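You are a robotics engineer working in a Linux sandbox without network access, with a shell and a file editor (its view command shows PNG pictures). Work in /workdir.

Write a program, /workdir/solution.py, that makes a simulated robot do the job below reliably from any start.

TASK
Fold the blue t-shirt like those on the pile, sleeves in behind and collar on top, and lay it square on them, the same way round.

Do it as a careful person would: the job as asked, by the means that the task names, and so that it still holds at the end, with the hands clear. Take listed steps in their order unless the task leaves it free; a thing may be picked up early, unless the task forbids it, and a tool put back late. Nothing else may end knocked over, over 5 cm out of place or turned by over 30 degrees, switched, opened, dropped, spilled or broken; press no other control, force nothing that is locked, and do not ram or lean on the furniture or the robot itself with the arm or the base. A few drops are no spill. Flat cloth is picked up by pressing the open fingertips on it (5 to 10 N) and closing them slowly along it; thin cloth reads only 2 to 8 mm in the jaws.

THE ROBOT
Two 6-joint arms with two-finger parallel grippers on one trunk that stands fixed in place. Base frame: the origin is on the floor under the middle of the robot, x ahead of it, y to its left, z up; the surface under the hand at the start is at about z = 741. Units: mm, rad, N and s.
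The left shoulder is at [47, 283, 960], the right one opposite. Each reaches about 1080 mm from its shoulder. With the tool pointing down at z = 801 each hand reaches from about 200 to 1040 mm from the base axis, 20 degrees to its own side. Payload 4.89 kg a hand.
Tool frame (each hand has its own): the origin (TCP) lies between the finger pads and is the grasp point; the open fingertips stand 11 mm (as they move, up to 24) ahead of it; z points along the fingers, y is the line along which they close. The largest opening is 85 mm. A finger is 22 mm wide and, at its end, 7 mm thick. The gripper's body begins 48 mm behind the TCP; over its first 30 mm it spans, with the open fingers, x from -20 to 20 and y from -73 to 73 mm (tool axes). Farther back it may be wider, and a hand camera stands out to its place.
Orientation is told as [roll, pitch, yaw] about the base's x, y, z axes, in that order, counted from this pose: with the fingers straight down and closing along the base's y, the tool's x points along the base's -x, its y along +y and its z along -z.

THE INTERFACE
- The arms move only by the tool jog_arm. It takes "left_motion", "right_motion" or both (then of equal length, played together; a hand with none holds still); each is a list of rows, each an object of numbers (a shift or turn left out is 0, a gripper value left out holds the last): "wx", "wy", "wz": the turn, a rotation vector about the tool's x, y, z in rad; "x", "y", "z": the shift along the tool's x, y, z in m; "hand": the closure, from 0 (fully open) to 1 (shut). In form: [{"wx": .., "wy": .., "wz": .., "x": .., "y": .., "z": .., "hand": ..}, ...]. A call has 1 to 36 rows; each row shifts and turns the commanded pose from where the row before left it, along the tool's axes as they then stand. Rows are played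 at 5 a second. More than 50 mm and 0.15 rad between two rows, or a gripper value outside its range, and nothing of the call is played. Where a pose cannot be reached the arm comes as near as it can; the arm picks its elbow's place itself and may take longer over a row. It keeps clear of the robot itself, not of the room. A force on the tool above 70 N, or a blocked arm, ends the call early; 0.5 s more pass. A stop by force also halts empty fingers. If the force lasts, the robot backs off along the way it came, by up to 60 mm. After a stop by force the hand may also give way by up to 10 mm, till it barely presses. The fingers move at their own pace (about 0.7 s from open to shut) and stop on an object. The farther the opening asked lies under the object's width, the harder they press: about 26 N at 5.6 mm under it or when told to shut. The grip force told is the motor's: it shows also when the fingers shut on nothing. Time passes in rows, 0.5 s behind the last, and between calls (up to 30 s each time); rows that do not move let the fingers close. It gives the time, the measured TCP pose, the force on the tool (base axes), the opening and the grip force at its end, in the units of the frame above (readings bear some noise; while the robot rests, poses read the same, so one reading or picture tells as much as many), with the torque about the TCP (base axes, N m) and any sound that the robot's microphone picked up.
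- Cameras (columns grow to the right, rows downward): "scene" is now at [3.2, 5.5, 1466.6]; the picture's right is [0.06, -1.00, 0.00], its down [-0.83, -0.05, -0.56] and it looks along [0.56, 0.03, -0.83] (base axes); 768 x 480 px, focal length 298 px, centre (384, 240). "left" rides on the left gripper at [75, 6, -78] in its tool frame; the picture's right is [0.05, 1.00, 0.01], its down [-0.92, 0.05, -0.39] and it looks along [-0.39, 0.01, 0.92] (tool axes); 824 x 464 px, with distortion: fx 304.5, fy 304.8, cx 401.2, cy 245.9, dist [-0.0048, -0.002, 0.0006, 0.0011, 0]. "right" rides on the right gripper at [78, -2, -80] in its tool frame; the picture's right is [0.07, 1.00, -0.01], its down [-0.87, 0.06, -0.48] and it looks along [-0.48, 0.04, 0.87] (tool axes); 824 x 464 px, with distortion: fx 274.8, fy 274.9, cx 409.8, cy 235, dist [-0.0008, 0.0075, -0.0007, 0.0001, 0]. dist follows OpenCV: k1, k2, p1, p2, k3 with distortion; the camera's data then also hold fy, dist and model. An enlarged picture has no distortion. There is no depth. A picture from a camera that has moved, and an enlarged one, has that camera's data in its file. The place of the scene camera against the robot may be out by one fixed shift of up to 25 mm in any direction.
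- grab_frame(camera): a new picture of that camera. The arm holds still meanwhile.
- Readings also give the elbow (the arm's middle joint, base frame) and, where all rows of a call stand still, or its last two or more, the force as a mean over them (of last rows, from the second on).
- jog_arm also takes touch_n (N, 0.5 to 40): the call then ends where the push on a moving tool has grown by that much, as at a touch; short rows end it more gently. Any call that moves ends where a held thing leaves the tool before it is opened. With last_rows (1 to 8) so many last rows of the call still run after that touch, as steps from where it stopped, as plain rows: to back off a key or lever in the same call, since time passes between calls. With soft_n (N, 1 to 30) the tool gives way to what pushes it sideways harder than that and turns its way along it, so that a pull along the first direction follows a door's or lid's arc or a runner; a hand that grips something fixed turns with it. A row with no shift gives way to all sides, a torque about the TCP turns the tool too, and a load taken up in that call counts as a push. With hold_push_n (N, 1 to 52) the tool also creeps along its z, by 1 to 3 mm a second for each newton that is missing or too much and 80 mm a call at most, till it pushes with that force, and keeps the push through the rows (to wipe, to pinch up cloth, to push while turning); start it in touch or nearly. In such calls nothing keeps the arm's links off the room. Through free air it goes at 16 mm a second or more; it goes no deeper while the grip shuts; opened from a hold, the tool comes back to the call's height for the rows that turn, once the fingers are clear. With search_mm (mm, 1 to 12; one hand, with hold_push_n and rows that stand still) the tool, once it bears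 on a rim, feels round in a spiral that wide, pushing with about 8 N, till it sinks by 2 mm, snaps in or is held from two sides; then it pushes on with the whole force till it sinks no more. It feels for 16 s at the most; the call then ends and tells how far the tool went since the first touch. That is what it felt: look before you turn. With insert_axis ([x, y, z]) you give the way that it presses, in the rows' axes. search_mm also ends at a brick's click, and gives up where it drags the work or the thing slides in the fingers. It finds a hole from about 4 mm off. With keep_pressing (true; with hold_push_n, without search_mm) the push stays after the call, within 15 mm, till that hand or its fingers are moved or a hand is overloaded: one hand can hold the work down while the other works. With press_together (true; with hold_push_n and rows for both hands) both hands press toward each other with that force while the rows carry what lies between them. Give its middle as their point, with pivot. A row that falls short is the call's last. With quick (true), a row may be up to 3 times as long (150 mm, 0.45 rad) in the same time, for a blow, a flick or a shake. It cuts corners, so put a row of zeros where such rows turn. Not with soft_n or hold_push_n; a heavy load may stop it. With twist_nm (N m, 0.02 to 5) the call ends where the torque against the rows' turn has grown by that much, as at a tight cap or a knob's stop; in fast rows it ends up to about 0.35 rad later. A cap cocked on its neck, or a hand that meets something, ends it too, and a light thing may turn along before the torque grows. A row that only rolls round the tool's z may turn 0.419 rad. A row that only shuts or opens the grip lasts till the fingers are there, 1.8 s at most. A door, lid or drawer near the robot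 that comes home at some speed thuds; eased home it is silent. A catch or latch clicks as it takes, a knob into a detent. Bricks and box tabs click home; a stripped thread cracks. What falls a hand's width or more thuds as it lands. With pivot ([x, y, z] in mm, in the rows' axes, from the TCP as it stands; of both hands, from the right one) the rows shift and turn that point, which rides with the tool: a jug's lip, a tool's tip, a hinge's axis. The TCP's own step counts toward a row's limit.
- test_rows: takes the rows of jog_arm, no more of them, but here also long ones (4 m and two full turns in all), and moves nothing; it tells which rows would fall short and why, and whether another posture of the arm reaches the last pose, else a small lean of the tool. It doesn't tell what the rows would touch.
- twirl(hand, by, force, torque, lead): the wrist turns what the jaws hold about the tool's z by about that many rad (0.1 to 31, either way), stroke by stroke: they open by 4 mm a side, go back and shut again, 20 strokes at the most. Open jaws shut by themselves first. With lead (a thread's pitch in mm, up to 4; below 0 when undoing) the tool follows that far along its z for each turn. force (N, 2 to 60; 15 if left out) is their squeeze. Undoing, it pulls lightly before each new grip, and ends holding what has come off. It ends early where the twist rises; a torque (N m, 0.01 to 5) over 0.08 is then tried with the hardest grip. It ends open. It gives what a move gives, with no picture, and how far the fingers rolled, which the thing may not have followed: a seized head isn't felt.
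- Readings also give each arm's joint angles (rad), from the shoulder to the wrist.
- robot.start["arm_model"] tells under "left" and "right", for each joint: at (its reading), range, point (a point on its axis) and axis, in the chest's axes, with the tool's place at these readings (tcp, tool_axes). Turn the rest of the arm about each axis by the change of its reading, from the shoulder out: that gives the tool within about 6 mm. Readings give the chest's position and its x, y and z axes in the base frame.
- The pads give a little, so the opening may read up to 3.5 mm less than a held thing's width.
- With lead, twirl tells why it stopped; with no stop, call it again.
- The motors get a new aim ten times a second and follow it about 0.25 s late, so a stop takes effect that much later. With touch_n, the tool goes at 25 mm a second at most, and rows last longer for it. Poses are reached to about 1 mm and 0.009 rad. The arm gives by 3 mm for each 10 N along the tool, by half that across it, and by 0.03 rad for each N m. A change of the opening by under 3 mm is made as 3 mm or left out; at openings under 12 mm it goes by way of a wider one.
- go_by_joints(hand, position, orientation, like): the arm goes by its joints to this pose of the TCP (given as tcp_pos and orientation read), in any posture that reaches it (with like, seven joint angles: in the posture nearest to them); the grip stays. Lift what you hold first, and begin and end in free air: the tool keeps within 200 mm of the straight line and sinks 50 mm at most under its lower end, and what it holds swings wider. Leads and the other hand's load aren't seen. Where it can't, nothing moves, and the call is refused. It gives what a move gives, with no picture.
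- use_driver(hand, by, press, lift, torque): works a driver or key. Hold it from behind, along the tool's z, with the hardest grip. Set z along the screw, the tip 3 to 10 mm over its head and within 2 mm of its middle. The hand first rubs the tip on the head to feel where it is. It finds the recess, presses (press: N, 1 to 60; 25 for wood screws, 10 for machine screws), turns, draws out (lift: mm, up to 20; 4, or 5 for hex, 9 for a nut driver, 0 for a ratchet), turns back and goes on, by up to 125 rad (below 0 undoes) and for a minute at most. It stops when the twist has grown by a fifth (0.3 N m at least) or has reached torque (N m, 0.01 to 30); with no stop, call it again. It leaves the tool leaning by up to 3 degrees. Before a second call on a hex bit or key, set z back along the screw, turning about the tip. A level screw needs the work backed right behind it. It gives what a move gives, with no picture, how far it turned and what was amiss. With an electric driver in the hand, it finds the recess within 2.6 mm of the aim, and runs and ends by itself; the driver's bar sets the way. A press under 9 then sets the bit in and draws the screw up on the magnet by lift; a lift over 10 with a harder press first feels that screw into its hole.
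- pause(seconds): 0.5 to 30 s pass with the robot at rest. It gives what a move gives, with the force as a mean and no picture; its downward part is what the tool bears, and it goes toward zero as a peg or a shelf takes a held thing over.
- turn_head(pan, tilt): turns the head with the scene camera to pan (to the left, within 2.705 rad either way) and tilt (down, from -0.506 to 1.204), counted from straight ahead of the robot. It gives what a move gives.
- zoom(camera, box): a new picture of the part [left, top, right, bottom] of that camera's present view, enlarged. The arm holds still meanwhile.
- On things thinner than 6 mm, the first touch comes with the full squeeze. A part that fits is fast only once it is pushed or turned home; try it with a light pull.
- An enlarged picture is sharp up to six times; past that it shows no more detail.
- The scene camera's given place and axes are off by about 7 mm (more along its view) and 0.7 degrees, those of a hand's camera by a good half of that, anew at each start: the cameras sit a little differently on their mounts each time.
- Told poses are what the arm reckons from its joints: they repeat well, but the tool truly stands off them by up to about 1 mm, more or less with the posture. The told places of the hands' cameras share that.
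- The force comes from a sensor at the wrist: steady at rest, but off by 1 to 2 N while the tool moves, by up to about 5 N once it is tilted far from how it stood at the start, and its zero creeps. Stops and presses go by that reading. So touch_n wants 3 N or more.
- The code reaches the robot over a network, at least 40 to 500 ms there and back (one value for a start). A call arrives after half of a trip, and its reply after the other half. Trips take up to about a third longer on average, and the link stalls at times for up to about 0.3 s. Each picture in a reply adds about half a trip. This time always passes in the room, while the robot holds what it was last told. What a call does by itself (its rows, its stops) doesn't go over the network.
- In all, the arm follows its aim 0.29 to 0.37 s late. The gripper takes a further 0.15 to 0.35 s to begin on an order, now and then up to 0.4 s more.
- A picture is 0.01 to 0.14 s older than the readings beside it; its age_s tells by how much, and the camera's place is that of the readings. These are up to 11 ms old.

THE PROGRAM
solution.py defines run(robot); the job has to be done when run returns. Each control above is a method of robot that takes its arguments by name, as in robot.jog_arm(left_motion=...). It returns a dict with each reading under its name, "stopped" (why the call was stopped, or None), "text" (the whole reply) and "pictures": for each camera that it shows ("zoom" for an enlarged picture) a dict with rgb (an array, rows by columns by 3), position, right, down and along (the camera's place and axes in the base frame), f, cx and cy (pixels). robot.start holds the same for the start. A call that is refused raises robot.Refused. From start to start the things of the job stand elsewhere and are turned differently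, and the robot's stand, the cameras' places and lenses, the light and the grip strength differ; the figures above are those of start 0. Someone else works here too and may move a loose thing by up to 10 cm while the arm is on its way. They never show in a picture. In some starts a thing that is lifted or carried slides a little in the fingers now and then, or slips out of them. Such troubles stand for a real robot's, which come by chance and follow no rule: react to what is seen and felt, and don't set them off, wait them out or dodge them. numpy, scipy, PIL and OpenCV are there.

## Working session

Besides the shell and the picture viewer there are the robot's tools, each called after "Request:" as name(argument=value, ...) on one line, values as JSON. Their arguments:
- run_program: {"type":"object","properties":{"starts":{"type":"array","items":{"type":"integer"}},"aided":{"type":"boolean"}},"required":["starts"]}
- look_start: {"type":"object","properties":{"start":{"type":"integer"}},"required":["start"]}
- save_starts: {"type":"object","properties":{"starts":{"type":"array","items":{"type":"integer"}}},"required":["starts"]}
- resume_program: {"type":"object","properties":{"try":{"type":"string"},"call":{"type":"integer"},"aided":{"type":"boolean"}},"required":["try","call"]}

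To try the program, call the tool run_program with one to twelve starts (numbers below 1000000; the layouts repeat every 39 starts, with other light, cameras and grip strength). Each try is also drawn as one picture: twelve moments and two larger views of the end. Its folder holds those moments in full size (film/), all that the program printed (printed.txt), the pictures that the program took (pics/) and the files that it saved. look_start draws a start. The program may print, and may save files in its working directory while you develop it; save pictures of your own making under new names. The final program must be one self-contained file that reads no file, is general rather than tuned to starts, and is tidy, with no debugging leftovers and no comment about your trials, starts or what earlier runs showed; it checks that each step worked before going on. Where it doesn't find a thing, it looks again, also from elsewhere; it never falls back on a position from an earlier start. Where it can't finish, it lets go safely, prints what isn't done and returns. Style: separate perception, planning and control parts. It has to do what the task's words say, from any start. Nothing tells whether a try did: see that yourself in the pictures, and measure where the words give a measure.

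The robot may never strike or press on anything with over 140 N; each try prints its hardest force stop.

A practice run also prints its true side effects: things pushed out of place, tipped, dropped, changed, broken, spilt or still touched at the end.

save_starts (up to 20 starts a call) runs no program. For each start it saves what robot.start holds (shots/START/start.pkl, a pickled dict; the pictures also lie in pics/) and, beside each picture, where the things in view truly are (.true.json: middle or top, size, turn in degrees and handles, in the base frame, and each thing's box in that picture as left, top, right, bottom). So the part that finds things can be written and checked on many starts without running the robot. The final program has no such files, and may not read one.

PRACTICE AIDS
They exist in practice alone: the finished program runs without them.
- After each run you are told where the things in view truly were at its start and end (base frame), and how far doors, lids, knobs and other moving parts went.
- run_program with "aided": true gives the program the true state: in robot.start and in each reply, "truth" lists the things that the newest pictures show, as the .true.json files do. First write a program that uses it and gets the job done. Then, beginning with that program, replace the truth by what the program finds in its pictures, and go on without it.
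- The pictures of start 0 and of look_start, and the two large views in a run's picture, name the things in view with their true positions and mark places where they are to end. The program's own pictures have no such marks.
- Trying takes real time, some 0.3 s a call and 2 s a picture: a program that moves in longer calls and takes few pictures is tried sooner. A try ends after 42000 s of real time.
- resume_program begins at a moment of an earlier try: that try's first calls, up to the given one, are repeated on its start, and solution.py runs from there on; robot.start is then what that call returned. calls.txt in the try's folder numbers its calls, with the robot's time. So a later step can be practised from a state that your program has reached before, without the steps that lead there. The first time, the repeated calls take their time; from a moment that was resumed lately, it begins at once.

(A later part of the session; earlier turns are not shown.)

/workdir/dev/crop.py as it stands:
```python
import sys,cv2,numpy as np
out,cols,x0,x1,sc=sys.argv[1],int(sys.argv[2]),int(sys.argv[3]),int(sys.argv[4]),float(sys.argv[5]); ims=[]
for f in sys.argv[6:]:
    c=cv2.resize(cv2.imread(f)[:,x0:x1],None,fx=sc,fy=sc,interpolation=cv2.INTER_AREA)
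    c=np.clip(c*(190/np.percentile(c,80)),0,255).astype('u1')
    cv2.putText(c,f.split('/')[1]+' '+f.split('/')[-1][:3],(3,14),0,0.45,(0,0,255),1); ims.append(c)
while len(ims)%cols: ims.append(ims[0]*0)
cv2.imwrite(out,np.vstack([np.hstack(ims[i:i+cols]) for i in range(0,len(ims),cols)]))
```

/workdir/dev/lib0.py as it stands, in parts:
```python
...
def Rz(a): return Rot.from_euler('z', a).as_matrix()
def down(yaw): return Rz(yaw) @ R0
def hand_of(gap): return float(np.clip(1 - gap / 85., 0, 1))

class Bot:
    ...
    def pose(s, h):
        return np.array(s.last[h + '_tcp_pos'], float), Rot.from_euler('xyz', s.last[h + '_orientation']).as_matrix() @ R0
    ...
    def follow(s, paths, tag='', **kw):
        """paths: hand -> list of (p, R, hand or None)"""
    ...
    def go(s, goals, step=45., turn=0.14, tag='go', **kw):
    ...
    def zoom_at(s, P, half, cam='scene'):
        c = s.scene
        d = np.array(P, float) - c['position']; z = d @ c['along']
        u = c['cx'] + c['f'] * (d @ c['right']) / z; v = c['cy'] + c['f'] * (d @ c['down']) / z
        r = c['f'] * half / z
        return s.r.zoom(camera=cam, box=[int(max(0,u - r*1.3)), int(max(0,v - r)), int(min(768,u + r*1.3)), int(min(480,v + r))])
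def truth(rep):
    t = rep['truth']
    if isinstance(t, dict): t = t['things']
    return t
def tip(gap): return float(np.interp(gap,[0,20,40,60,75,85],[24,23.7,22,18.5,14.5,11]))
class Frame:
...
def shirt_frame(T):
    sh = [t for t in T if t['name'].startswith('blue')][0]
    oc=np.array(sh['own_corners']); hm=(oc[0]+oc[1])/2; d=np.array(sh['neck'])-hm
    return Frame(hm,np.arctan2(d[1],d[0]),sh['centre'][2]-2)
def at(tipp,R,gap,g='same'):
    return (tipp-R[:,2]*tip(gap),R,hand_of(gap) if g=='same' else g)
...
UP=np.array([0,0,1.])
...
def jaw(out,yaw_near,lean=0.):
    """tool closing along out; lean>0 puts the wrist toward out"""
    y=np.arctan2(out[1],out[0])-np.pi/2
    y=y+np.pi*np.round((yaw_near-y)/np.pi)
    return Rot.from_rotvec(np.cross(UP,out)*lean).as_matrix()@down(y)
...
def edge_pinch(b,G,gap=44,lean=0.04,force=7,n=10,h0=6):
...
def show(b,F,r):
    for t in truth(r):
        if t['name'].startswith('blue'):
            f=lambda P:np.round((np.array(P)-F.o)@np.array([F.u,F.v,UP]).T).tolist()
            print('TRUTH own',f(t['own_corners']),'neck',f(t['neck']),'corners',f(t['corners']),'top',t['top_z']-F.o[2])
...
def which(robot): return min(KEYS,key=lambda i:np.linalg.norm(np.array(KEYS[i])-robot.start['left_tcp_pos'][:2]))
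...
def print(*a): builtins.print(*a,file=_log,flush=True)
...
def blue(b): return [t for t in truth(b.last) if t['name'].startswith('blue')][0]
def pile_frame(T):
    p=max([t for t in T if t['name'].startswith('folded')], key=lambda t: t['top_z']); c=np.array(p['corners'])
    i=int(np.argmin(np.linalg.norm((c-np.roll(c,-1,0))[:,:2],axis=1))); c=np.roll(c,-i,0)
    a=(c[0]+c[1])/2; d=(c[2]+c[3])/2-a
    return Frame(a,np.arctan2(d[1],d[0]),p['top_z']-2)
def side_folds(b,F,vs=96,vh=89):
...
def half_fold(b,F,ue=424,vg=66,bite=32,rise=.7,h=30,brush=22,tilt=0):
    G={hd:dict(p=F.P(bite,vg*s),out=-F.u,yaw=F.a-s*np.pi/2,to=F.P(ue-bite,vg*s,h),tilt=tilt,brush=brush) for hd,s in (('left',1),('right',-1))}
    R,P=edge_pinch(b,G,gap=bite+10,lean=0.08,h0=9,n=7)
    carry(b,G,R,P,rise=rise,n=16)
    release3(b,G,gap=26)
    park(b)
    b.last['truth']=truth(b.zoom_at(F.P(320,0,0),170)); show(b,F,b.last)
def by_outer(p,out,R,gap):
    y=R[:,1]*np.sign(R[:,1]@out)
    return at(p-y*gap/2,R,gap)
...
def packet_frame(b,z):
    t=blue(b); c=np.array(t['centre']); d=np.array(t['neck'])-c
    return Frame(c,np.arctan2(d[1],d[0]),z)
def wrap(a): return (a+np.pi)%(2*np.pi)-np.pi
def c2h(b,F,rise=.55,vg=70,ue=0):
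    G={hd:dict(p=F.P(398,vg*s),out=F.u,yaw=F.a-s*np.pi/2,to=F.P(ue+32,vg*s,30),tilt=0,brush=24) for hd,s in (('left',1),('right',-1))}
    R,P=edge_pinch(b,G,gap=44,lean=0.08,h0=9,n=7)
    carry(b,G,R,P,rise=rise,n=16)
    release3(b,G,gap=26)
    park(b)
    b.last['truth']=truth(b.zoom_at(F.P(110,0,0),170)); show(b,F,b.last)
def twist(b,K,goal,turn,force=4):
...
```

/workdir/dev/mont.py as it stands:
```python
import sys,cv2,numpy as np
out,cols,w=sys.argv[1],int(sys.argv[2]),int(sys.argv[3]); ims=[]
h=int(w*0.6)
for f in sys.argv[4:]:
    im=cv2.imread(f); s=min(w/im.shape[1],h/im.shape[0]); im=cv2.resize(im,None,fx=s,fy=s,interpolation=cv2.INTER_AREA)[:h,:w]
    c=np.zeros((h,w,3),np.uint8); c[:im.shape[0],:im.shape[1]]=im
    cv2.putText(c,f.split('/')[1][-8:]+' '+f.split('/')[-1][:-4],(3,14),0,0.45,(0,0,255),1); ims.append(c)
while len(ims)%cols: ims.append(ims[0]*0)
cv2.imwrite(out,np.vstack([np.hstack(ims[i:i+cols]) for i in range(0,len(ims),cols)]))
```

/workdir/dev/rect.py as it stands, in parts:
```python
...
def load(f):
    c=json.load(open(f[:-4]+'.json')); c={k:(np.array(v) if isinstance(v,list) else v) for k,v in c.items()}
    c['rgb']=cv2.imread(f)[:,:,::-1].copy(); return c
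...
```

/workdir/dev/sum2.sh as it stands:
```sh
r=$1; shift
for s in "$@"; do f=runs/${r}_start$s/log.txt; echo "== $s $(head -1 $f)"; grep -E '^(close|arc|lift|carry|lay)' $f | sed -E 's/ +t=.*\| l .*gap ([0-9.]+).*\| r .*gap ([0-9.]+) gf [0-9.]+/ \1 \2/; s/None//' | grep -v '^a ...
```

```bash
cd /workdir; python3 dev/mont.py /tmp/m.png 3 560 runs/011_start7/pics/022_zoom.png runs/011_start7/pics/041_zoom.png runs/011_start7/pics/051_zoom.png runs/011_start7/pics/059_zoom.png runs/011_start19/pics/041_zoom.png runs/011_start19/pics/046_right.png; cat > dev/piles.py <<'E'
import json,numpy as np
out=[]
for s in range(20):
    T=[]
    for c in ('scene','right','left'):
        T+=json.load(open(f'/workdir/shots/{s}/pics/000_{c}.true.json'))['things']
    P=[t for t in T if t['name'].startswith('folded')]
    sh=[t for t in T if t['name'].startswith('blue')][0]
    oc=np.array(sh['own_corners']); hm=(oc[0]+oc[1])/2; d=np.array(sh['neck'])-hm; sa=np.arctan2(d[1],d[0])
    if not P: print(s,'none'); continue
    p=max(P,key=lambda t:t['top_z']); c=np.array(p['corners'])
    i=int(np.argmin(np.linalg.norm((c-np.roll(c,-1,0))[:,:2],axis=1))); c=np.roll(c,-i,0)
    a=(c[0]+c[1])/2; d2=(c[2]+c[3])/2-a; ang=np.arctan2(d2[1],d2[0]); m=a+d2/np.linalg.norm(d2)*107
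    out.append((s,m[0],m[1],ang,hm[0],hm[1],sa,hm[2]-2))
    if __name__=='__main__': print(s,np.round(m[:2]),round(np.degrees(ang)),'dL',round(np.hypot(m[0]-60,m[1]-420)),'dR',round(np.hypot(m[0]-60,m[1]+420)),'h',p['top_z']-hm[2]+2,len({tuple(t['centre']) for t in P}),'shirt',np.round(hm[:2]),round(np.degrees(sa)),round(np.linalg.norm(d)),round(np.linalg.norm(oc[0]-oc[1])))
E
python3 dev/piles.py
```

```text
0 [ 408. -387.] 14 dL 879 dR 350 h 41.0 2 shirt [ 336. -112.] 20 434 333
1 [ 495. -536.] -33 dL 1050 dR 450 h 40.5 2 shirt [282. -86.] 6 435 334
2 [ 550. -368.] -57 dL 928 dR 493 h 41.0 2 shirt [412.  66.] -5 434 332
3 [ 537. -316.] 4 dL 877 dR 488 h 38.0 2 shirt [374. -80.] 13 431 332
4 [ 449. -370.] 59 dL 881 dR 392 h 40.0 2 shirt [321.  90.] 17 434 333
5 [ 505. -295.] -13 dL 843 dR 462 h 41.0 2 shirt [374.  30.] 4 435 333
6 [ 495. -355.] 77 dL 889 dR 440 h 40.0 2 shirt [424.  89.] -5 435 334
7 [ 514. -422.] 0 dL 956 dR 454 h 40.5 2 shirt [377.  28.] 5 435 333
8 [ 455. -475.] -51 dL 978 dR 399 h 40.0 2 shirt [342. -62.] 2 435 332
9 [ 476. -366.] -5 dL 889 dR 420 h 40.0 2 shirt [308. 138.] -3 434 333
10 [ 541. -542.] 10 dL 1076 dR 497 h 40.0 2 shirt [ 448. -158.] 11 434 333
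11 [ 531. -319.] -50 dL 876 dR 482 h 41.0 2 shirt [363.  54.] 2 434 333
12 [ 526. -424.] -67 dL 964 dR 466 h 40.0 2 shirt [450. -77.] 33 434 332
13 [ 394. -445.] 25 dL 928 dR 335 h 40.5 2 shirt [ 347. -106.] 12 434 332
14 [ 527. -403.] -71 dL 946 dR 467 h 40.5 2 shirt [424. -48.] 5 435 333
15 [ 393. -471.] -41 dL 952 dR 337 h 40.0 2 shirt [330.  -3.] -8 435 333
16 [ 414. -452.] 67 dL 941 dR 356 h 40.0 2 shirt [319. -16.] -1 434 333
17 [ 530. -483.] -69 dL 1018 dR 474 h 41.0 2 shirt [ 406. -100.] 12 435 333
18 [ 515. -340.] 34 dL 886 dR 462 h 40.0 2 shirt [344. 111.] 3 434 332
19 [ 483. -485.] 0 dL 999 dR 428 h 40.5 2 shirt [364.   2.] 0 434 333
```

View /tmp/m.png

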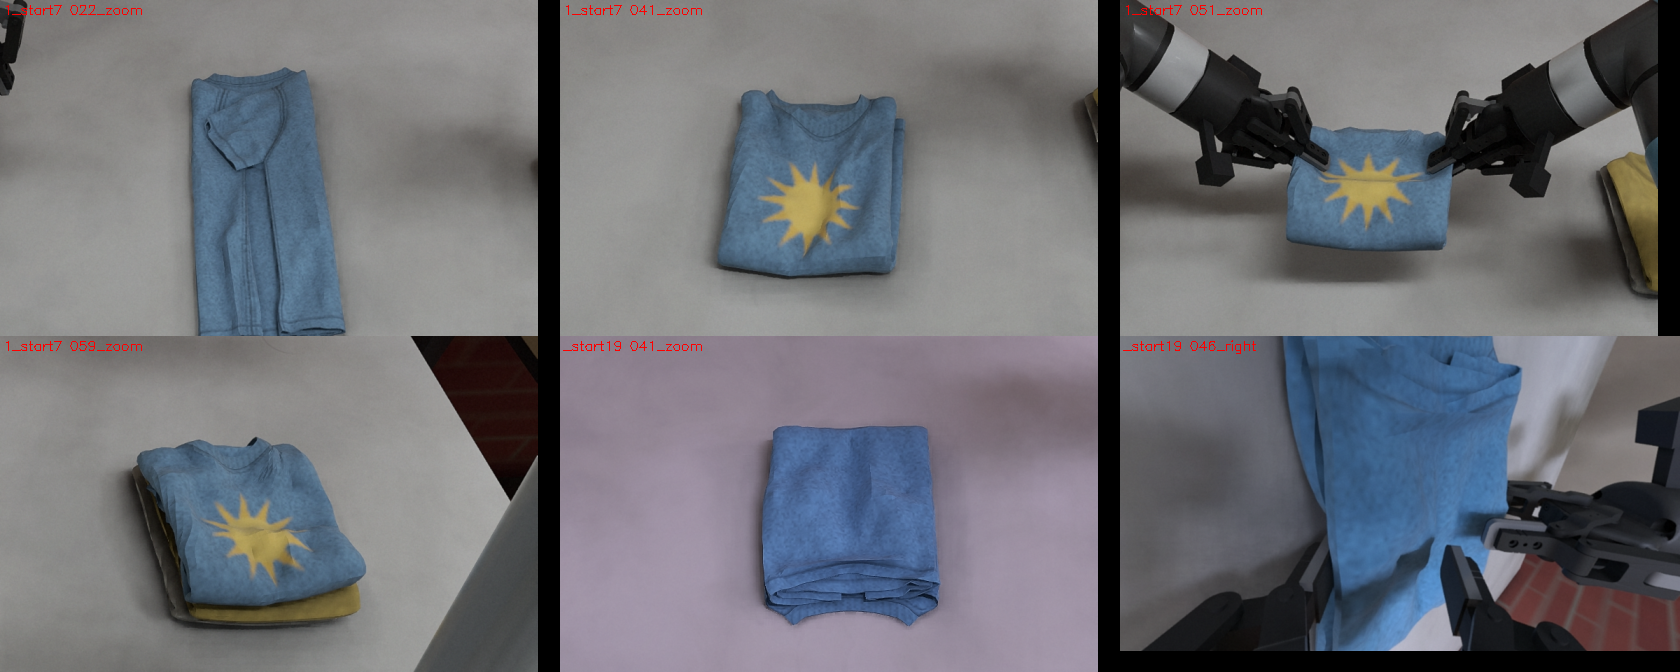

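```bash
cd /workdir; cat >> dev/lib0.py <<'E'

def packet_box(b,z):
    """frame at the packet's middle, half width"""
    t=blue(b); c=np.array(t['corners']); m=c.mean(0); K=Frame(m,np.arctan2(*(np.array(t['neck'])-m)[1::-1]),z)
    q=(c-K.o)@np.array([K.u,K.v]).T; d=c[q[:,0]>0].mean(0)-c[q[:,0]<0].mean(0)
    return Frame(m,np.arctan2(d[1],d[0]),z),np.abs(q[:,1]).mean()+3
def side_grip(b,h,p,out,yaw,mode,tilt,depth,gap=55):
    R=jaw(out,yaw,tilt); hh=7*np.sin(tilt)+0.5
    if mode=='pinch':
        G={h:dict(p=p-out*depth,out=out,yaw=yaw)}
        edge_pinch(b,G,gap=depth+14,lean=tilt,h0=14,n=9); return R
    b.go({h:by_outer(p+out*15+UP*50,out,R,gap)})
    b.go({h:by_outer(p+out*15+UP*hh,out,R,gap)},step=15)
    if mode=='scoop':
        b.go({h:by_outer(p-out*depth+UP*hh,out,R,gap)},step=12)
        b.r.grab_frame(camera=h)
        b.follow({h:[by_outer(p-out*depth+UP*(hh+1+10*(1-x/gap)),out,R,x)[:2]+(hand_of(max(0,x-8)),) for x in list(np.linspace(gap,0,6))+[0]]},'close')
    else:
        d0=depth-25/np.tan(tilt)
        b.go({h:by_outer(p-out*d0+UP*hh,out,R,gap)},step=12)
        b.r.grab_frame(camera=h)
        b.follow({h:[by_outer(p-out*max(d0,depth-x*np.cos(tilt))+UP*(hh+1),out,R,x)[:2]+(hand_of(max(0,x-6)),) for x in list(np.linspace(gap,0,10))+[0]]},'close')
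    return R
def tip_of(b,h):
    p,R=b.pose(h); return p+R[:,2]*tip(b.last[h+'_finger_gap'])
def let_go(b,H):
    paths={}
    for h,out in H.items():
        q=tip_of(b,h); R=b.pose(h)[1]
        paths[h]=[by_outer(q,out,R,x)[:2]+(hand_of(40),) for x in (1,20,40)]+[by_outer(q+out*d,out,R,40) for d in (12,24,36,50,62)]+[by_outer(q+out*70+UP*45,out,R,40)]
    b.follow(paths,'release')
def final_look(b,PF):
    b.go({'left':([550,200,1000],down(0),0),'right':(PF.P(107,0,200)+[15,0,0],down(0),0)})
    show(b,PF,b.r.grab_frame(camera='right'))
    b.go({'right':([720,-450,1080],down(0),0)})
    b.zoom_at(PF.P(110,0,0),170)
def flip_on(b,K,w,PF,du,mode,tilt,depth,gap=55,t2=.9):
    h='right'; out=-K.v
    R=side_grip(b,h,K.P(du,-w),out,0,mode,tilt,depth,gap)
    b.r.grab_frame(camera=h)
    L=2*w-depth; q=tip_of(b,h)
    b.follow({h:[at(q-out*L*.8*(1-np.cos(t))+UP*(L+25)*np.sin(t),jaw(out,0,tilt*(1-t/1.57)),0) for t in np.linspace(0,1.57,10)[1:]]},'lift')
    b.zoom_at(K.P(0,0,90),190); show(b,K,b.last)
    K2=Frame(PF.P(106,0),PF.a,PF.o[2]); o2=K2.v
    b.follow({h:[at(tip_of(b,h)+UP*45,jaw(out,0,0),0)]})
    b.go({h:at(K2.P(du,-w-30,L+30),jaw(o2,PF.a,0),0)},step=30,tag='carry')
    b.zoom_at(K2.P(0,0,60),190)
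    path=[at(K2.P(du,-w-30,L+8),jaw(o2,PF.a,0),0)]
    path+=[at(K2.P(du,-w-30+(L+30)*np.sin(t),16+(L-30)*np.cos(t)),jaw(o2,PF.a,t2*min(1,t/1.0)),0) for t in np.linspace(0,1.57,13)]
    b.follow({h:path},'lay')
    b.r.grab_frame(camera=h)
    let_go(b,{h:o2})
def drag_on(b,K,w,PF,du,mode,tilt,depth,gap=55,t2=1.1,hc=60):
    h='right'; out=-K.v
    R=side_grip(b,h,K.P(du,-w),out,0,mode,tilt,depth,gap)
    b.r.grab_frame(camera=h)
    K2=Frame(PF.P(106,0),PF.a,PF.o[2]); o2=-K2.v
    b.go({h:at(tip_of(b,h)+UP*(hc+35),jaw(out,0,t2),0)},step=20,tag='lift')
    b.zoom_at(K.P(0,0,60),190); show(b,K,b.last)
    b.go({h:at(K2.P(du,-w+depth+15,hc),jaw(o2,0,t2),0)},step=20,tag='carry')
    b.zoom_at(K2.P(0,0,30),190)
    b.go({h:at(K2.P(du,-w+depth,16),jaw(o2,0,t2),0)},step=15,tag='lay')
    b.r.grab_frame(camera=h)
    let_go(b,{h:o2})
def hammock2(b,K,w,PF,du,tilt=.8,adv=22,squeeze=12,gap=55):
    H=(('left',1),('right',-1))
    R={h:jaw(K.v*s,0,tilt) for h,s in H}; hh=7*np.sin(tilt)+.5
    b.go({h:by_outer(K.P(du,s*(w+15),50),K.v*s,R[h],gap) for h,s in H})
    b.go({h:by_outer(K.P(du,s*(w+15),hh),K.v*s,R[h],gap) for h,s in H},step=15)
    b.go({h:by_outer(K.P(du,s*(w-adv),hh),K.v*s,R[h],gap) for h,s in H},step=12)
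    b.follow({h:[by_outer(K.P(du,s*(w-adv-squeeze*np.clip(1-x/30,0,1)),hh+1),K.v*s,R[h],x)[:2]+(hand_of(max(0,x-8)),) for x in list(np.linspace(gap,0,8))+[0]] for h,s in H},'close')
    b.r.grab_frame(camera='right')
    e=w-adv-squeeze
    b.go({h:at(K.P(du-20,s*e,150),R[h],0) for h,s in H},step=25,tag='lift')
    b.zoom_at(K.P(0,0,110),190); show(b,K,b.last)
    K2=Frame(PF.P(106,0),PF.a,PF.o[2]); R={h:Rz(PF.a-K.a)@R[h] for h in R}
    b.go({h:at(K2.P(du-80,s*e,130),R[h],0) for h,s in H},step=30,tag='carry')
    b.zoom_at(K2.P(0,0,60),190)
    b.follow({h:[at(K2.P(du+a,s*e,z),R[h],0) for a,z in ((-75,110),(-60,90),(-45,72),(-30,56),(-17,42),(-6,28),(0,16))] for h,s in H},'lay')
    b.r.grab_frame(camera='right')
    let_go(b,{h:K2.v*s for h,s in H})
E
cat > dev/e10.py <<'E'
V={1:dict(f='flip',a=dict(du=10,mode='scoop',tilt=.8,depth=30)),
   2:dict(f='flip',a=dict(du=10,mode='under',tilt=.8,depth=42)),
   8:dict(f='flip',a=dict(du=10,mode='pinch',tilt=.12,depth=40)),
   10:dict(f='flip',a=dict(du=10,mode='under',tilt=.5,depth=45,gap=65)),
   11:dict(f='flip',a=dict(du=10,mode='scoop',tilt=1.0,depth=40,gap=65)),
   15:dict(f='flip',a=dict(du=10,mode='pinch',tilt=.1,depth=58)),
   19:dict(f='drag',a=dict(du=20,mode='under',tilt=.8,depth=42)),
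   7:dict(f='drag',a=dict(du=25,mode='pinch',tilt=.1,depth=55,hc=45,t2=1.2)),
   9:dict(f='drag',a=dict(du=15,mode='scoop',tilt=.9,depth=35,hc=80)),
   0:dict(f='ham',a=dict(du=45)),
   18:dict(f='ham',a=dict(du=60)),
   5:dict(f='ham',a=dict(du=30)),
}
def run(robot):
    b = Bot(robot); b.scene = robot.start['pictures']['scene']
    F = shirt_frame(truth(robot.start)); v=V[which(robot)]; print(v)
    PF=pile_frame(truth(robot.start))
    side_folds(b,F,95,84)
    if v['f']!='flip':
        c2h(b,F,.55)
        K=packet_frame(b,F.o[2])
        twist(b,K,[520,-50],wrap(PF.a-K.a))
    else: half_fold(b,F,ue=405,vg=64,bite=28,rise=.55)
    K,w=packet_box(b,F.o[2]); show(b,K,b.last)
    dict(flip=flip_on,drag=drag_on,ham=hammock2)[v['f']](b,K,w,PF,**v['a'])
    final_look(b,PF)
E
cat dev/lib0.py dev/e10.py > solution.py; python3 -c "import ast;ast.parse(open('solution.py').read())"; nproc
```

```text
2
```

Request:
run_program(starts=[1,2,8,10,11,15,19,7,9,0,18,5], aided=true)

```text
start 1: the program ran to its end; ended at 86 s after 42 calls; force stops 0; side effects: none; picture: runs/012_start1/film.png
truly, at the start (base frame, mm): blue t-shirt middle [513.0, -63.0, 752.0], its own corners (two of the hem, then the upper outer ends) [[298.0, -252.0, 751.0], [266.0, 80.0, 752.0], [603.0, 199.0, 752.0], [651.0, -303.0, 752.0]], the middle of its top edge [715.0, -44.0, 751.0], 100% lying open; folded t-shirt middle [501.0, -539.0, 779.0]; folded t-shirt middle [509.0, -537.0, 759.0]
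truly, at the end (base frame, mm): blue t-shirt middle [489.0, -529.0, 807.0], its own corners (two of the hem, then the upper outer ends) [[582.0, -579.0, 801.0], [543.0, -576.0, 791.0], [541.0, -493.0, 803.0], [475.0, -587.0, 815.0]], the middle of its top edge [568.0, -610.0, 794.0], 26% lying open; folded t-shirt middle [501.0, -539.0, 779.0]; folded t-shirt middle [509.0, -537.0, 759.0]

start 2: the program ran to its end; ended at 79 s after 42 calls; force stops 0; side effects: none; picture: runs/012_start2/film.png
truly, at the start (base frame, mm): blue t-shirt middle [643.0, 46.0, 752.0], its own corners (two of the hem, then the upper outer ends) [[398.0, -100.0, 751.0], [427.0, 231.0, 751.0], [780.0, 287.0, 752.0], [735.0, -215.0, 751.0]], the middle of its top edge [845.0, 28.0, 751.0], 100% lying open; folded t-shirt middle [556.0, -375.0, 779.0]; folded t-shirt middle [565.0, -376.0, 759.0]
truly, at the end (base frame, mm): blue t-shirt middle [530.0, -371.0, 807.0], its own corners (two of the hem, then the upper outer ends) [[601.0, -447.0, 800.0], [588.0, -376.0, 789.0], [588.0, -370.0, 809.0], [503.0, -422.0, 800.0]], the middle of its top edge [561.0, -472.0, 792.0], 25% lying open; folded t-shirt middle [556.0, -374.0, 778.0]; folded t-shirt middle [565.0, -376.0, 759.0]

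start 8: the program ran to its end; ended at 90 s after 41 calls; force stops 0; side effects: none; picture: runs/012_start8/film.png
truly, at the start (base frame, mm): blue t-shirt middle [574.0, -53.0, 743.0], its own corners (two of the hem, then the upper outer ends) [[349.0, -228.0, 743.0], [336.0, 104.0, 743.0], [679.0, 204.0, 744.0], [699.0, -300.0, 744.0]], the middle of its top edge [777.0, -45.0, 743.0], 100% lying open; folded t-shirt middle [460.0, -479.0, 771.0]; folded t-shirt middle [468.0, -480.0, 751.0]
truly, at the end (base frame, mm): blue t-shirt middle [440.0, -482.0, 799.0], its own corners (two of the hem, then the upper outer ends) [[513.0, -548.0, 792.0], [517.0, -509.0, 785.0], [491.0, -466.0, 798.0], [412.0, -534.0, 792.0]], the middle of its top edge [512.0, -569.0, 785.0], 24% lying open; folded t-shirt middle [460.0, -479.0, 770.0]; folded t-shirt middle [468.0, -480.0, 751.0]

start 10: the program ran to its end; ended at 80 s after 42 calls; force stops 0; side effects: none; picture: runs/012_start10/film.png
truly, at the start (base frame, mm): blue t-shirt middle [675.0, -115.0, 740.0], its own corners (two of the hem, then the upper outer ends) [[478.0, -322.0, 740.0], [417.0, 5.0, 740.0], [741.0, 154.0, 741.0], [835.0, -342.0, 741.0]], the middle of its top edge [874.0, -78.0, 740.0], 100% lying open; folded t-shirt middle [548.0, -540.0, 768.0]; folded t-shirt middle [553.0, -533.0, 748.0]
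truly, at the end (base frame, mm): blue t-shirt middle [542.0, -567.0, 797.0], its own corners (two of the hem, then the upper outer ends) [[639.0, -540.0, 790.0], [639.0, -541.0, 782.0], [545.0, -513.0, 792.0], [567.0, -617.0, 796.0]], the middle of its top edge [646.0, -559.0, 786.0], 24% lying open; folded t-shirt middle [548.0, -540.0, 767.0]; folded t-shirt middle [553.0, -533.0, 747.0]

start 11: the program ran to its end; ended at 98 s after 42 calls; force stops 0; side effects: none; picture: runs/012_start11/film.png
truly, at the start (base frame, mm): blue t-shirt middle [594.0, 64.0, 752.0], its own corners (two of the hem, then the upper outer ends) [[370.0, -112.0, 752.0], [356.0, 221.0, 752.0], [699.0, 321.0, 753.0], [719.0, -183.0, 753.0]], the middle of its top edge [797.0, 72.0, 752.0], 100% lying open; folded t-shirt middle [537.0, -325.0, 780.0]; folded t-shirt middle [546.0, -325.0, 760.0]
truly, at the end (base frame, mm): blue t-shirt middle [518.0, -318.0, 807.0], its own corners (two of the hem, then the upper outer ends) [[591.0, -385.0, 794.0], [569.0, -361.0, 791.0], [581.0, -299.0, 810.0], [491.0, -370.0, 801.0]], the middle of its top edge [570.0, -416.0, 792.0], 26% lying open; folded t-shirt middle [537.0, -324.0, 779.0]; folded t-shirt middle [546.0, -325.0, 760.0]

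start 15: the program ran to its end; ended at 87 s after 41 calls; force stops 0; side effects: none; picture: runs/012_start15/film.png
truly, at the start (base frame, mm): blue t-shirt middle [559.0, -37.0, 743.0], its own corners (two of the hem, then the upper outer ends) [[306.0, -168.0, 743.0], [354.0, 162.0, 743.0], [709.0, 196.0, 744.0], [635.0, -303.0, 744.0]], the middle of its top edge [760.0, -66.0, 743.0], 100% lying open; folded t-shirt middle [399.0, -475.0, 771.0]; folded t-shirt middle [408.0, -474.0, 751.0]
truly, at the end (base frame, mm): blue t-shirt middle [380.0, -474.0, 795.0], its own corners (two of the hem, then the upper outer ends) [[469.0, -535.0, 796.0], [413.0, -597.0, 792.0], [424.0, -437.0, 795.0], [351.0, -533.0, 792.0]], the middle of its top edge [453.0, -548.0, 794.0], 25% lying open; folded t-shirt middle [399.0, -475.0, 770.0]

start 19: the program ran to its end; ended at 99 s after 47 calls; force stops 0; side effects: none; picture: runs/012_start19/film.png
truly, at the start (base frame, mm): blue t-shirt middle [596.0, 2.0, 749.0], its own corners (two of the hem, then the upper outer ends) [[364.0, -164.0, 748.0], [364.0, 169.0, 749.0], [711.0, 254.0, 749.0], [709.0, -250.0, 749.0]], the middle of its top edge [798.0, 2.0, 748.0], 100% lying open; folded t-shirt middle [490.0, -485.0, 776.0]; folded t-shirt middle [496.0, -478.0, 757.0]
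truly, at the end (base frame, mm): blue t-shirt middle [478.0, -460.0, 800.0], its own corners (two of the hem, then the upper outer ends) [[567.0, -437.0, 804.0], [554.0, -493.0, 798.0], [504.0, -420.0, 795.0], [496.0, -513.0, 801.0]], the middle of its top edge [570.0, -465.0, 788.0], 20% lying open; folded t-shirt middle [489.0, -507.0, 776.0]; folded t-shirt middle [495.0, -495.0, 756.0]

start 7: the program ran to its end; ended at 104 s after 46 calls; force stops 0; side effects: none; picture: runs/012_start7/film.png
truly, at the start (base frame, mm): blue t-shirt middle [608.0, 49.0, 740.0], its own corners (two of the hem, then the upper outer ends) [[392.0, -138.0, 739.0], [362.0, 194.0, 740.0], [699.0, 311.0, 740.0], [745.0, -192.0, 740.0]], the middle of its top edge [810.0, 68.0, 739.0], 100% lying open; folded t-shirt middle [521.0, -420.0, 767.0]; folded t-shirt middle [527.0, -414.0, 748.0]
truly, at the end (base frame, mm): blue t-shirt middle [513.0, -394.0, 777.0], its own corners (two of the hem, then the upper outer ends) [[609.0, -373.0, 774.0], [600.0, -410.0, 789.0], [533.0, -360.0, 751.0], [532.0, -449.0, 796.0]], the middle of its top edge [617.0, -403.0, 783.0], 21% lying open; folded t-shirt middle [530.0, -489.0, 766.0]; folded t-shirt middle [535.0, -480.0, 747.0]

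start 9: the program ran to its end; ended at 100 s after 47 calls; force stops 0; side effects: none; picture: runs/012_start9/film.png
truly, at the start (base frame, mm): blue t-shirt middle [539.0, 126.0, 751.0], its own corners (two of the hem, then the upper outer ends) [[299.0, -28.0, 751.0], [317.0, 305.0, 751.0], [667.0, 372.0, 752.0], [640.0, -132.0, 751.0]], the middle of its top edge [741.0, 116.0, 751.0], 100% lying open; folded t-shirt middle [484.0, -365.0, 779.0]; folded t-shirt middle [490.0, -360.0, 759.0]
truly, at the end (base frame, mm): blue t-shirt middle [477.0, -373.0, 805.0], its own corners (two of the hem, then the upper outer ends) [[561.0, -386.0, 802.0], [557.0, -398.0, 807.0], [508.0, -327.0, 802.0], [508.0, -433.0, 811.0]], the middle of its top edge [579.0, -389.0, 809.0], 22% lying open; folded t-shirt middle [483.0, -367.0, 777.0]; folded t-shirt middle [490.0, -360.0, 758.0]

start 0: the program ran to its end; ended at 98 s after 46 calls; force stops 0; side effects: none; picture: runs/012_start0/film.png
truly, at the start (base frame, mm): blue t-shirt middle [554.0, -31.0, 743.0], its own corners (two of the hem, then the upper outer ends) [[394.0, -268.0, 743.0], [279.0, 45.0, 743.0], [574.0, 245.0, 744.0], [749.0, -229.0, 744.0]], the middle of its top edge [744.0, 39.0, 742.0], 100% lying open; folded t-shirt middle [416.0, -385.0, 771.0]; folded t-shirt middle [420.0, -377.0, 751.0]
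truly, at the end (base frame, mm): blue t-shirt middle [403.0, -391.0, 796.0], its own corners (two of the hem, then the upper outer ends) [[492.0, -356.0, 789.0], [499.0, -392.0, 789.0], [409.0, -325.0, 807.0], [440.0, -437.0, 800.0]], the middle of its top edge [507.0, -360.0, 784.0], 25% lying open; folded t-shirt middle [416.0, -385.0, 770.0]; folded t-shirt middle [420.0, -377.0, 751.0]

start 18: the program ran to its end; ended at 90 s after 46 calls; force stops 0; side effects: none; picture: runs/012_start18/film.png
truly, at the start (base frame, mm): blue t-shirt middle [576.0, 121.0, 737.0], its own corners (two of the hem, then the upper outer ends) [[352.0, -55.0, 737.0], [337.0, 277.0, 737.0], [679.0, 378.0, 738.0], [702.0, -126.0, 738.0]], the middle of its top edge [778.0, 130.0, 737.0], 100% lying open; folded t-shirt middle [521.0, -335.0, 765.0]; folded t-shirt middle [522.0, -327.0, 745.0]
truly, at the end (base frame, mm): blue t-shirt middle [522.0, -330.0, 793.0], its own corners (two of the hem, then the upper outer ends) [[581.0, -284.0, 789.0], [602.0, -296.0, 786.0], [499.0, -275.0, 809.0], [579.0, -371.0, 798.0]], the middle of its top edge [606.0, -285.0, 783.0], 22% lying open; folded t-shirt middle [521.0, -336.0, 764.0]; folded t-shirt middle [522.0, -327.0, 744.0]

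start 5: the program ran to its end; ended at 90 s after 46 calls; force stops 0; side effects: none; picture: runs/012_start5/film.png
truly, at the start (base frame, mm): blue t-shirt middle [605.0, 47.0, 743.0], its own corners (two of the hem, then the upper outer ends) [[385.0, -136.0, 743.0], [362.0, 196.0, 743.0], [701.0, 307.0, 744.0], [737.0, -197.0, 744.0]], the middle of its top edge [807.0, 61.0, 742.0], 100% lying open; folded t-shirt middle [514.0, -296.0, 771.0]; folded t-shirt middle [521.0, -291.0, 751.0]
truly, at the end (base frame, mm): blue t-shirt middle [496.0, -304.0, 793.0], its own corners (two of the hem, then the upper outer ends) [[585.0, -297.0, 789.0], [573.0, -334.0, 792.0], [540.0, -255.0, 799.0], [515.0, -367.0, 800.0]], the middle of its top edge [600.0, -324.0, 783.0], 25% lying open; folded t-shirt middle [515.0, -292.0, 769.0]; folded t-shirt middle [522.0, -290.0, 750.0]
```

```bash
cd /workdir; cat > dev/last.sh <<'E'
# last.sh RUN kind nth-from-end starts...
r=$1; k=$2; n=$3; shift 3
for s in "$@"; do ls runs/${r}_start$s/pics/*_$k.png | tail -$n | head -1; done
E
bash dev/sum2.sh 012 1 2 8 10 11 15 19 7 9 0 18 5 | grep -v '^$'; python3 dev/crop.py /tmp/m.png 4 130 640 .8 $(bash dev/last.sh 012 zoom 1 1 2 8 10 11 15 19 7 9 0 18 5)
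```

```text
== 1 {'f': 'flip', 'a': {'du': 10, 'mode': 'scoop', 'tilt': 0.8, 'depth': 30}}
close 4.0 2.8 ;close 2.4 2.8 ;close 7.2 4.4 ;close 26.4 8.4 ;lift 26.4 7.6 ;carry 26.4 7.6 ;lay 26.4 7.2 ;
TRUTH own [[420, -8, 4], [419, 24, 5], [332, -56, 13], [338, 62, 12]] neck [426, -1, 1] corners [[213, 84, 6], [215, -83, 10], [417, -90, 8], [424, 80, 5]] top 35
TRUTH own [[204, 11, 13], [169, -7, 3], [122, 61, 15], [118, -54, 27]] neck [209, -22, 6] corners [[-5, -64, 10], [194, -101, 1], [210, 82, 10], [29, 92, 41]] top 61
== 2 {'f': 'flip', 'a': {'du': 10, 'mode': 'under', 'tilt': 0.8, 'depth': 42}}
close 3.5 2.7 ;close 3.1 3.1 ;close 3.9 5.9 ;close 26.1 7.0 ;lift 26.1 6.6 ;carry 26.1 6.6 ;lay 26.1 6.6 ;
TRUTH own [[421, -10, 4], [426, 29, 4], [338, -58, 9], [340, 60, 10]] neck [423, 1, 1] corners [[214, -81, 12], [416, -87, 8], [421, 83, 3], [218, 85, 13]] top 33
TRUTH own [[201, -1, 12], [134, 27, 1], [129, 30, 21], [127, -69, 12]] neck [200, -48, 4] corners [[26, -105, 10], [203, -100, -12], [198, 66, 3], [14, 56, 18]] top 49
== 8 {'f': 'flip', 'a': {'du': 10, 'mode': 'pinch', 'tilt': 0.12, 'depth': 40}}
close 2.8 2.8 ;close 2.4 3.5 ;close 5.6 4.9 ;close 26.2 7.7 ;lift 26.2 7.3 ;carry 26.2 7.3 ;lay 26.2 7.3 ;
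TRUTH own [[418, -6, 4], [418, 31, 6], [336, -65, 12], [344, 60, 14]] neck [429, -5, 2] corners [[216, 88, 17], [215, -79, 9], [423, -87, 3], [429, 76, 6]] top 33
TRUTH own [[201, -2, 13], [173, 26, 6], [123, 33, 19], [126, -71, 13]] neck [216, -16, 6] corners [[17, -90, 10], [222, -95, -5], [224, 38, 13], [21, 58, 43]] top 64
== 10 {'f': 'flip', 'a': {'du': 10, 'mode': 'under', 'tilt': 0.5, 'depth': 45, 'gap': 65}}
close 2.8 2.8 ;close 2.4 2.8 ;close 5.6 4.4 ;close 25.6 8.0 ;lift 25.6 7.6 ;carry 25.6 7.6 ;lay 25.6 7.6 ;
TRUTH own [[430, -10, 4], [430, 25, 5], [333, -52, 15], [340, 58, 12]] neck [425, -2, 2] corners [[220, 82, 19], [224, -84, 7], [417, -91, 7], [426, 88, 19]] top 34
TRUTH own [[204, -15, 14], [203, -16, 6], [116, 28, 16], [119, -78, 20]] neck [207, -35, 10] corners [[29, 54, 52], [21, -107, 11], [208, -113, -6], [193, 60, 31]] top 71
== 11 {'f': 'flip', 'a': {'du': 10, 'mode': 'scoop', 'tilt': 1.0, 'depth': 40, 'gap': 65}}
close 3.1 2.1 ;close 2.7 3.1 ;close 6.1 5.2 ;close 26.5 7.1 ;lift 26.5 6.7 ;carry 26.5 6.7 ;lay 26.5 6.7 ;
TRUTH own [[413, -3, 4], [418, 25, 4], [332, -64, 12], [337, 63, 11]] neck [423, -2, 2] corners [[211, 82, 8], [212, -84, 10], [416, -90, 10], [422, 80, 6]] top 31
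TRUTH own [[196, 3, 5], [164, 2, 2], [124, 51, 21], [120, -64, 12]] neck [206, -33, 3] corners [[-4, -75, 9], [217, -90, 0], [201, 73, 8], [23, 77, 35]] top 55
== 15 {'f': 'flip', 'a': {'du': 10, 'mode': 'pinch', 'tilt': 0.1, 'depth': 58}}
close 2.9 2.0 ;close 2.9 4.0 ;close 4.4 5.3 ;close 26.4 8.4 ;lift 26.4 7.9 ;carry 26.4 7.9 ;lay 26.4 7.9 ;
TRUTH own [[430, -21, 6], [428, 23, 4], [324, -57, 14], [333, 62, 11]] neck [420, -5, 2] corners [[218, -82, 9], [430, -79, 19], [427, 87, 23], [221, 85, 5]] top 34
TRUTH own [[206, 2, 17], [204, -82, 13], [108, 46, 16], [115, -74, 13]] neck [202, -19, 15] corners [[5, -79, 5], [193, -115, -9], [213, 70, 14], [21, 74, 35]] top 54
== 19 {'f': 'drag', 'a': {'du': 20, 'mode': 'under', 'tilt': 0.8, 'depth': 42}}
close 2.4 2.0 ;close 2.0 2.4 ;close 3.6 3.2 ;close 25.6 8.4 ;lift 25.6 8.0 ;carry 25.6 8.0 ;lay 25.6 8.0 ;
TRUTH own [[9, -9, 10], [17, 27, 8], [64, -54, 12], [76, 55, 8]] neck [-20, -5, 1] corners [[-14, -81, 15], [193, -86, 12], [195, 81, 11], [-23, 63, 21]] top 31
TRUTH own [[191, 49, 19], [178, -7, 13], [128, 65, 10], [120, -28, 16]] neck [194, 21, 3] corners [[4, 95, 4], [10, 17, 12], [212, -51, 10], [199, 97, -6]] top 45
== 7 {'f': 'drag', 'a': {'du': 25, 'mode': 'pinch', 'tilt': 0.1, 'depth': 55, 'hc': 45, 't2': 1.2}}
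close 4.1 2.7 ;close 2.7 2.7 ;close 5.7 5.1 ;close 26.5 8.1 ;lift 26.5 7.6 ;carry 26.5 7.6 ;lay 26.5 7.6 ;
TRUTH own [[2, -11, 15], [5, 18, 10], [77, -53, 12], [69, 61, 9]] neck [-12, -1, 17] corners [[-5, 83, 14], [-3, -84, 21], [199, -80, 20], [185, 86, 12]] top 41
TRUTH own [[201, 49, -2], [192, 12, 13], [125, 62, -25], [125, -27, 20]] neck [209, 19, 7] corners [[13, 103, -14], [16, 14, 1], [200, -60, 7], [208, 104, -34]] top 39
== 9 {'f': 'drag', 'a': {'du': 15, 'mode': 'scoop', 'tilt': 0.9, 'depth': 35, 'hc': 80}}
close 2.4 2.0 ;close 2.9 2.9 ;close 2.9 2.9 ;close 25.5 6.8 ;lift 25.5 6.8 ;carry 25.5 6.8 ;lay 25.5 6.8 ;
TRUTH own [[1, -9, 15], [0, 16, 13], [63, -56, 13], [43, 55, 10]] neck [-18, -4, 2] corners [[-20, 68, 27], [-17, -83, 31], [186, -80, 19], [183, 86, 9]] top 35
TRUTH own [[193, -12, 15], [190, -25, 20], [135, 41, 15], [145, -64, 24]] neck [211, -14, 22] corners [[25, -91, 2], [210, -79, 12], [213, 59, 20], [16, 75, 14]] top 43
== 0 {'f': 'ham', 'a': {'du': 45}}
close 4.4 2.7 ;close 3.2 3.6 ;close 4.8 7.1 ;close 8.3 7.7 ;lift 7.7 7.1 ;carry 7.7 7.1 ;lay 7.7 7.1 ;
TRUTH own [[6, -8, 11], [3, 20, 14], [78, -59, 13], [70, 55, 9]] neck [-12, -3, 7] corners [[-13, 78, 28], [3, -85, 14], [199, -76, 10], [187, 89, 29]] top 36
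TRUTH own [[196, 11, 9], [194, -26, 9], [123, 60, 27], [126, -56, 20]] neck [210, 3, 4] corners [[9, 79, 5], [10, -88, 26], [211, -79, 23], [193, 85, 11]] top 42
== 18 {'f': 'ham', 'a': {'du': 60}}
close 4.3 2.4 ;close 2.4 4.3 ;close 4.9 4.1 ;close 8.1 8.4 ;lift 7.6 8.1 ;carry 7.6 7.6 ;lay 7.6 8.1 ;
TRUTH own [[9, -8, 15], [1, 21, 18], [78, -61, 16], [61, 63, 10]] neck [-8, 11, 15] corners [[3, -84, 10], [202, -81, 12], [194, 87, 18], [0, 85, 27]] top 40
TRUTH own [[193, 9, 16], [203, -13, 13], [130, 63, 36], [142, -62, 25]] neck [213, -6, 10] corners [[30, 86, 9], [45, -83, 19], [208, -85, 18], [211, 80, 28]] top 52
== 5 {'f': 'ham', 'a': {'du': 30}}
close 3.1 2.0 ;close 2.0 2.8 ;close 5.6 3.1 ;close 5.3 8.1 ;lift 5.3 7.6 ;carry 5.3 7.6 ;lay 5.3 7.6 ;
TRUTH own [[10, -16, 9], [9, 15, 15], [61, -53, 19], [61, 59, 9]] neck [-13, 1, 1] corners [[-14, 77, 22], [-13, -80, 20], [192, -88, 10], [194, 85, 8]] top 29
TRUTH own [[185, 16, 9], [182, -23, 12], [132, 47, 19], [132, -68, 20]] neck [206, -7, 3] corners [[4, -97, 6], [208, -90, 8], [198, 80, 7], [7, 77, 2]] top 36
```

View /tmp/m.png

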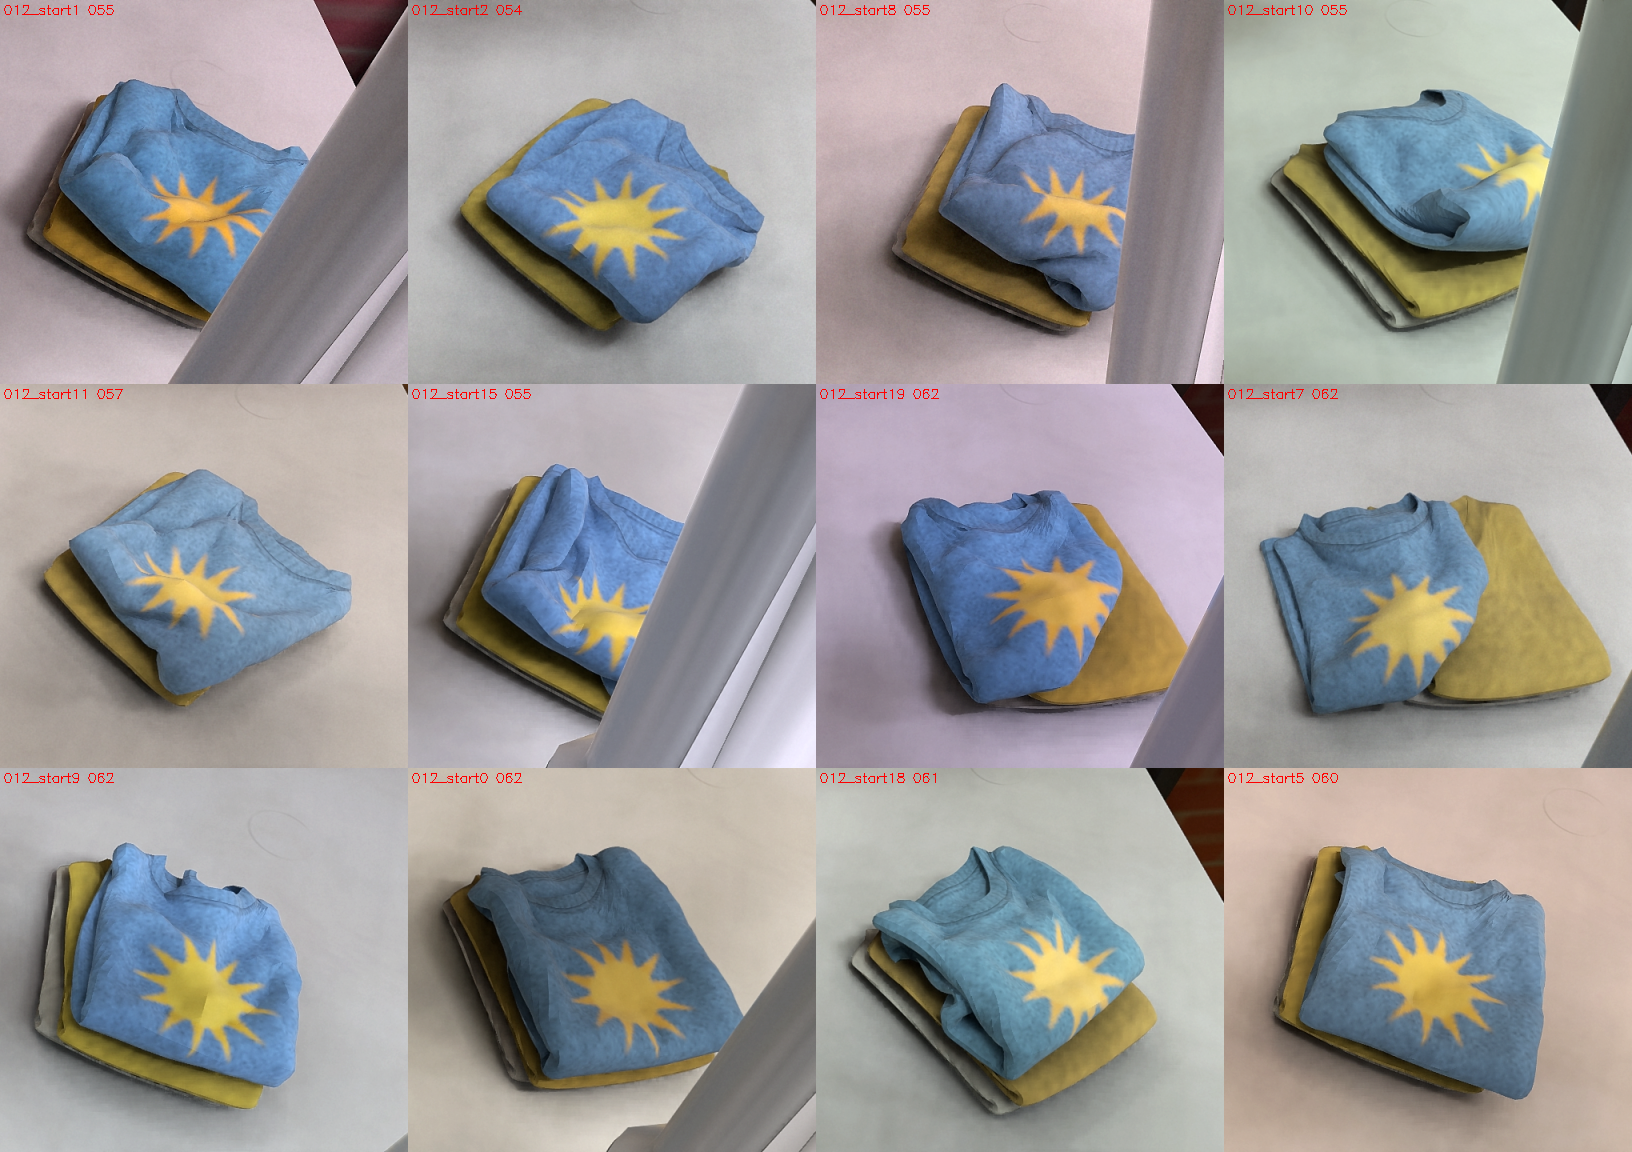

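```bash
cd /workdir; python3 dev/crop.py /tmp/m.png 4 130 640 .8 $(bash dev/last.sh 012 zoom 3 5 0 18 9) $(bash dev/last.sh 012 zoom 2 5 0 18 9)  $(bash dev/last.sh 012 zoom 4 5 0 18 9)
```

```text
(no output)
```

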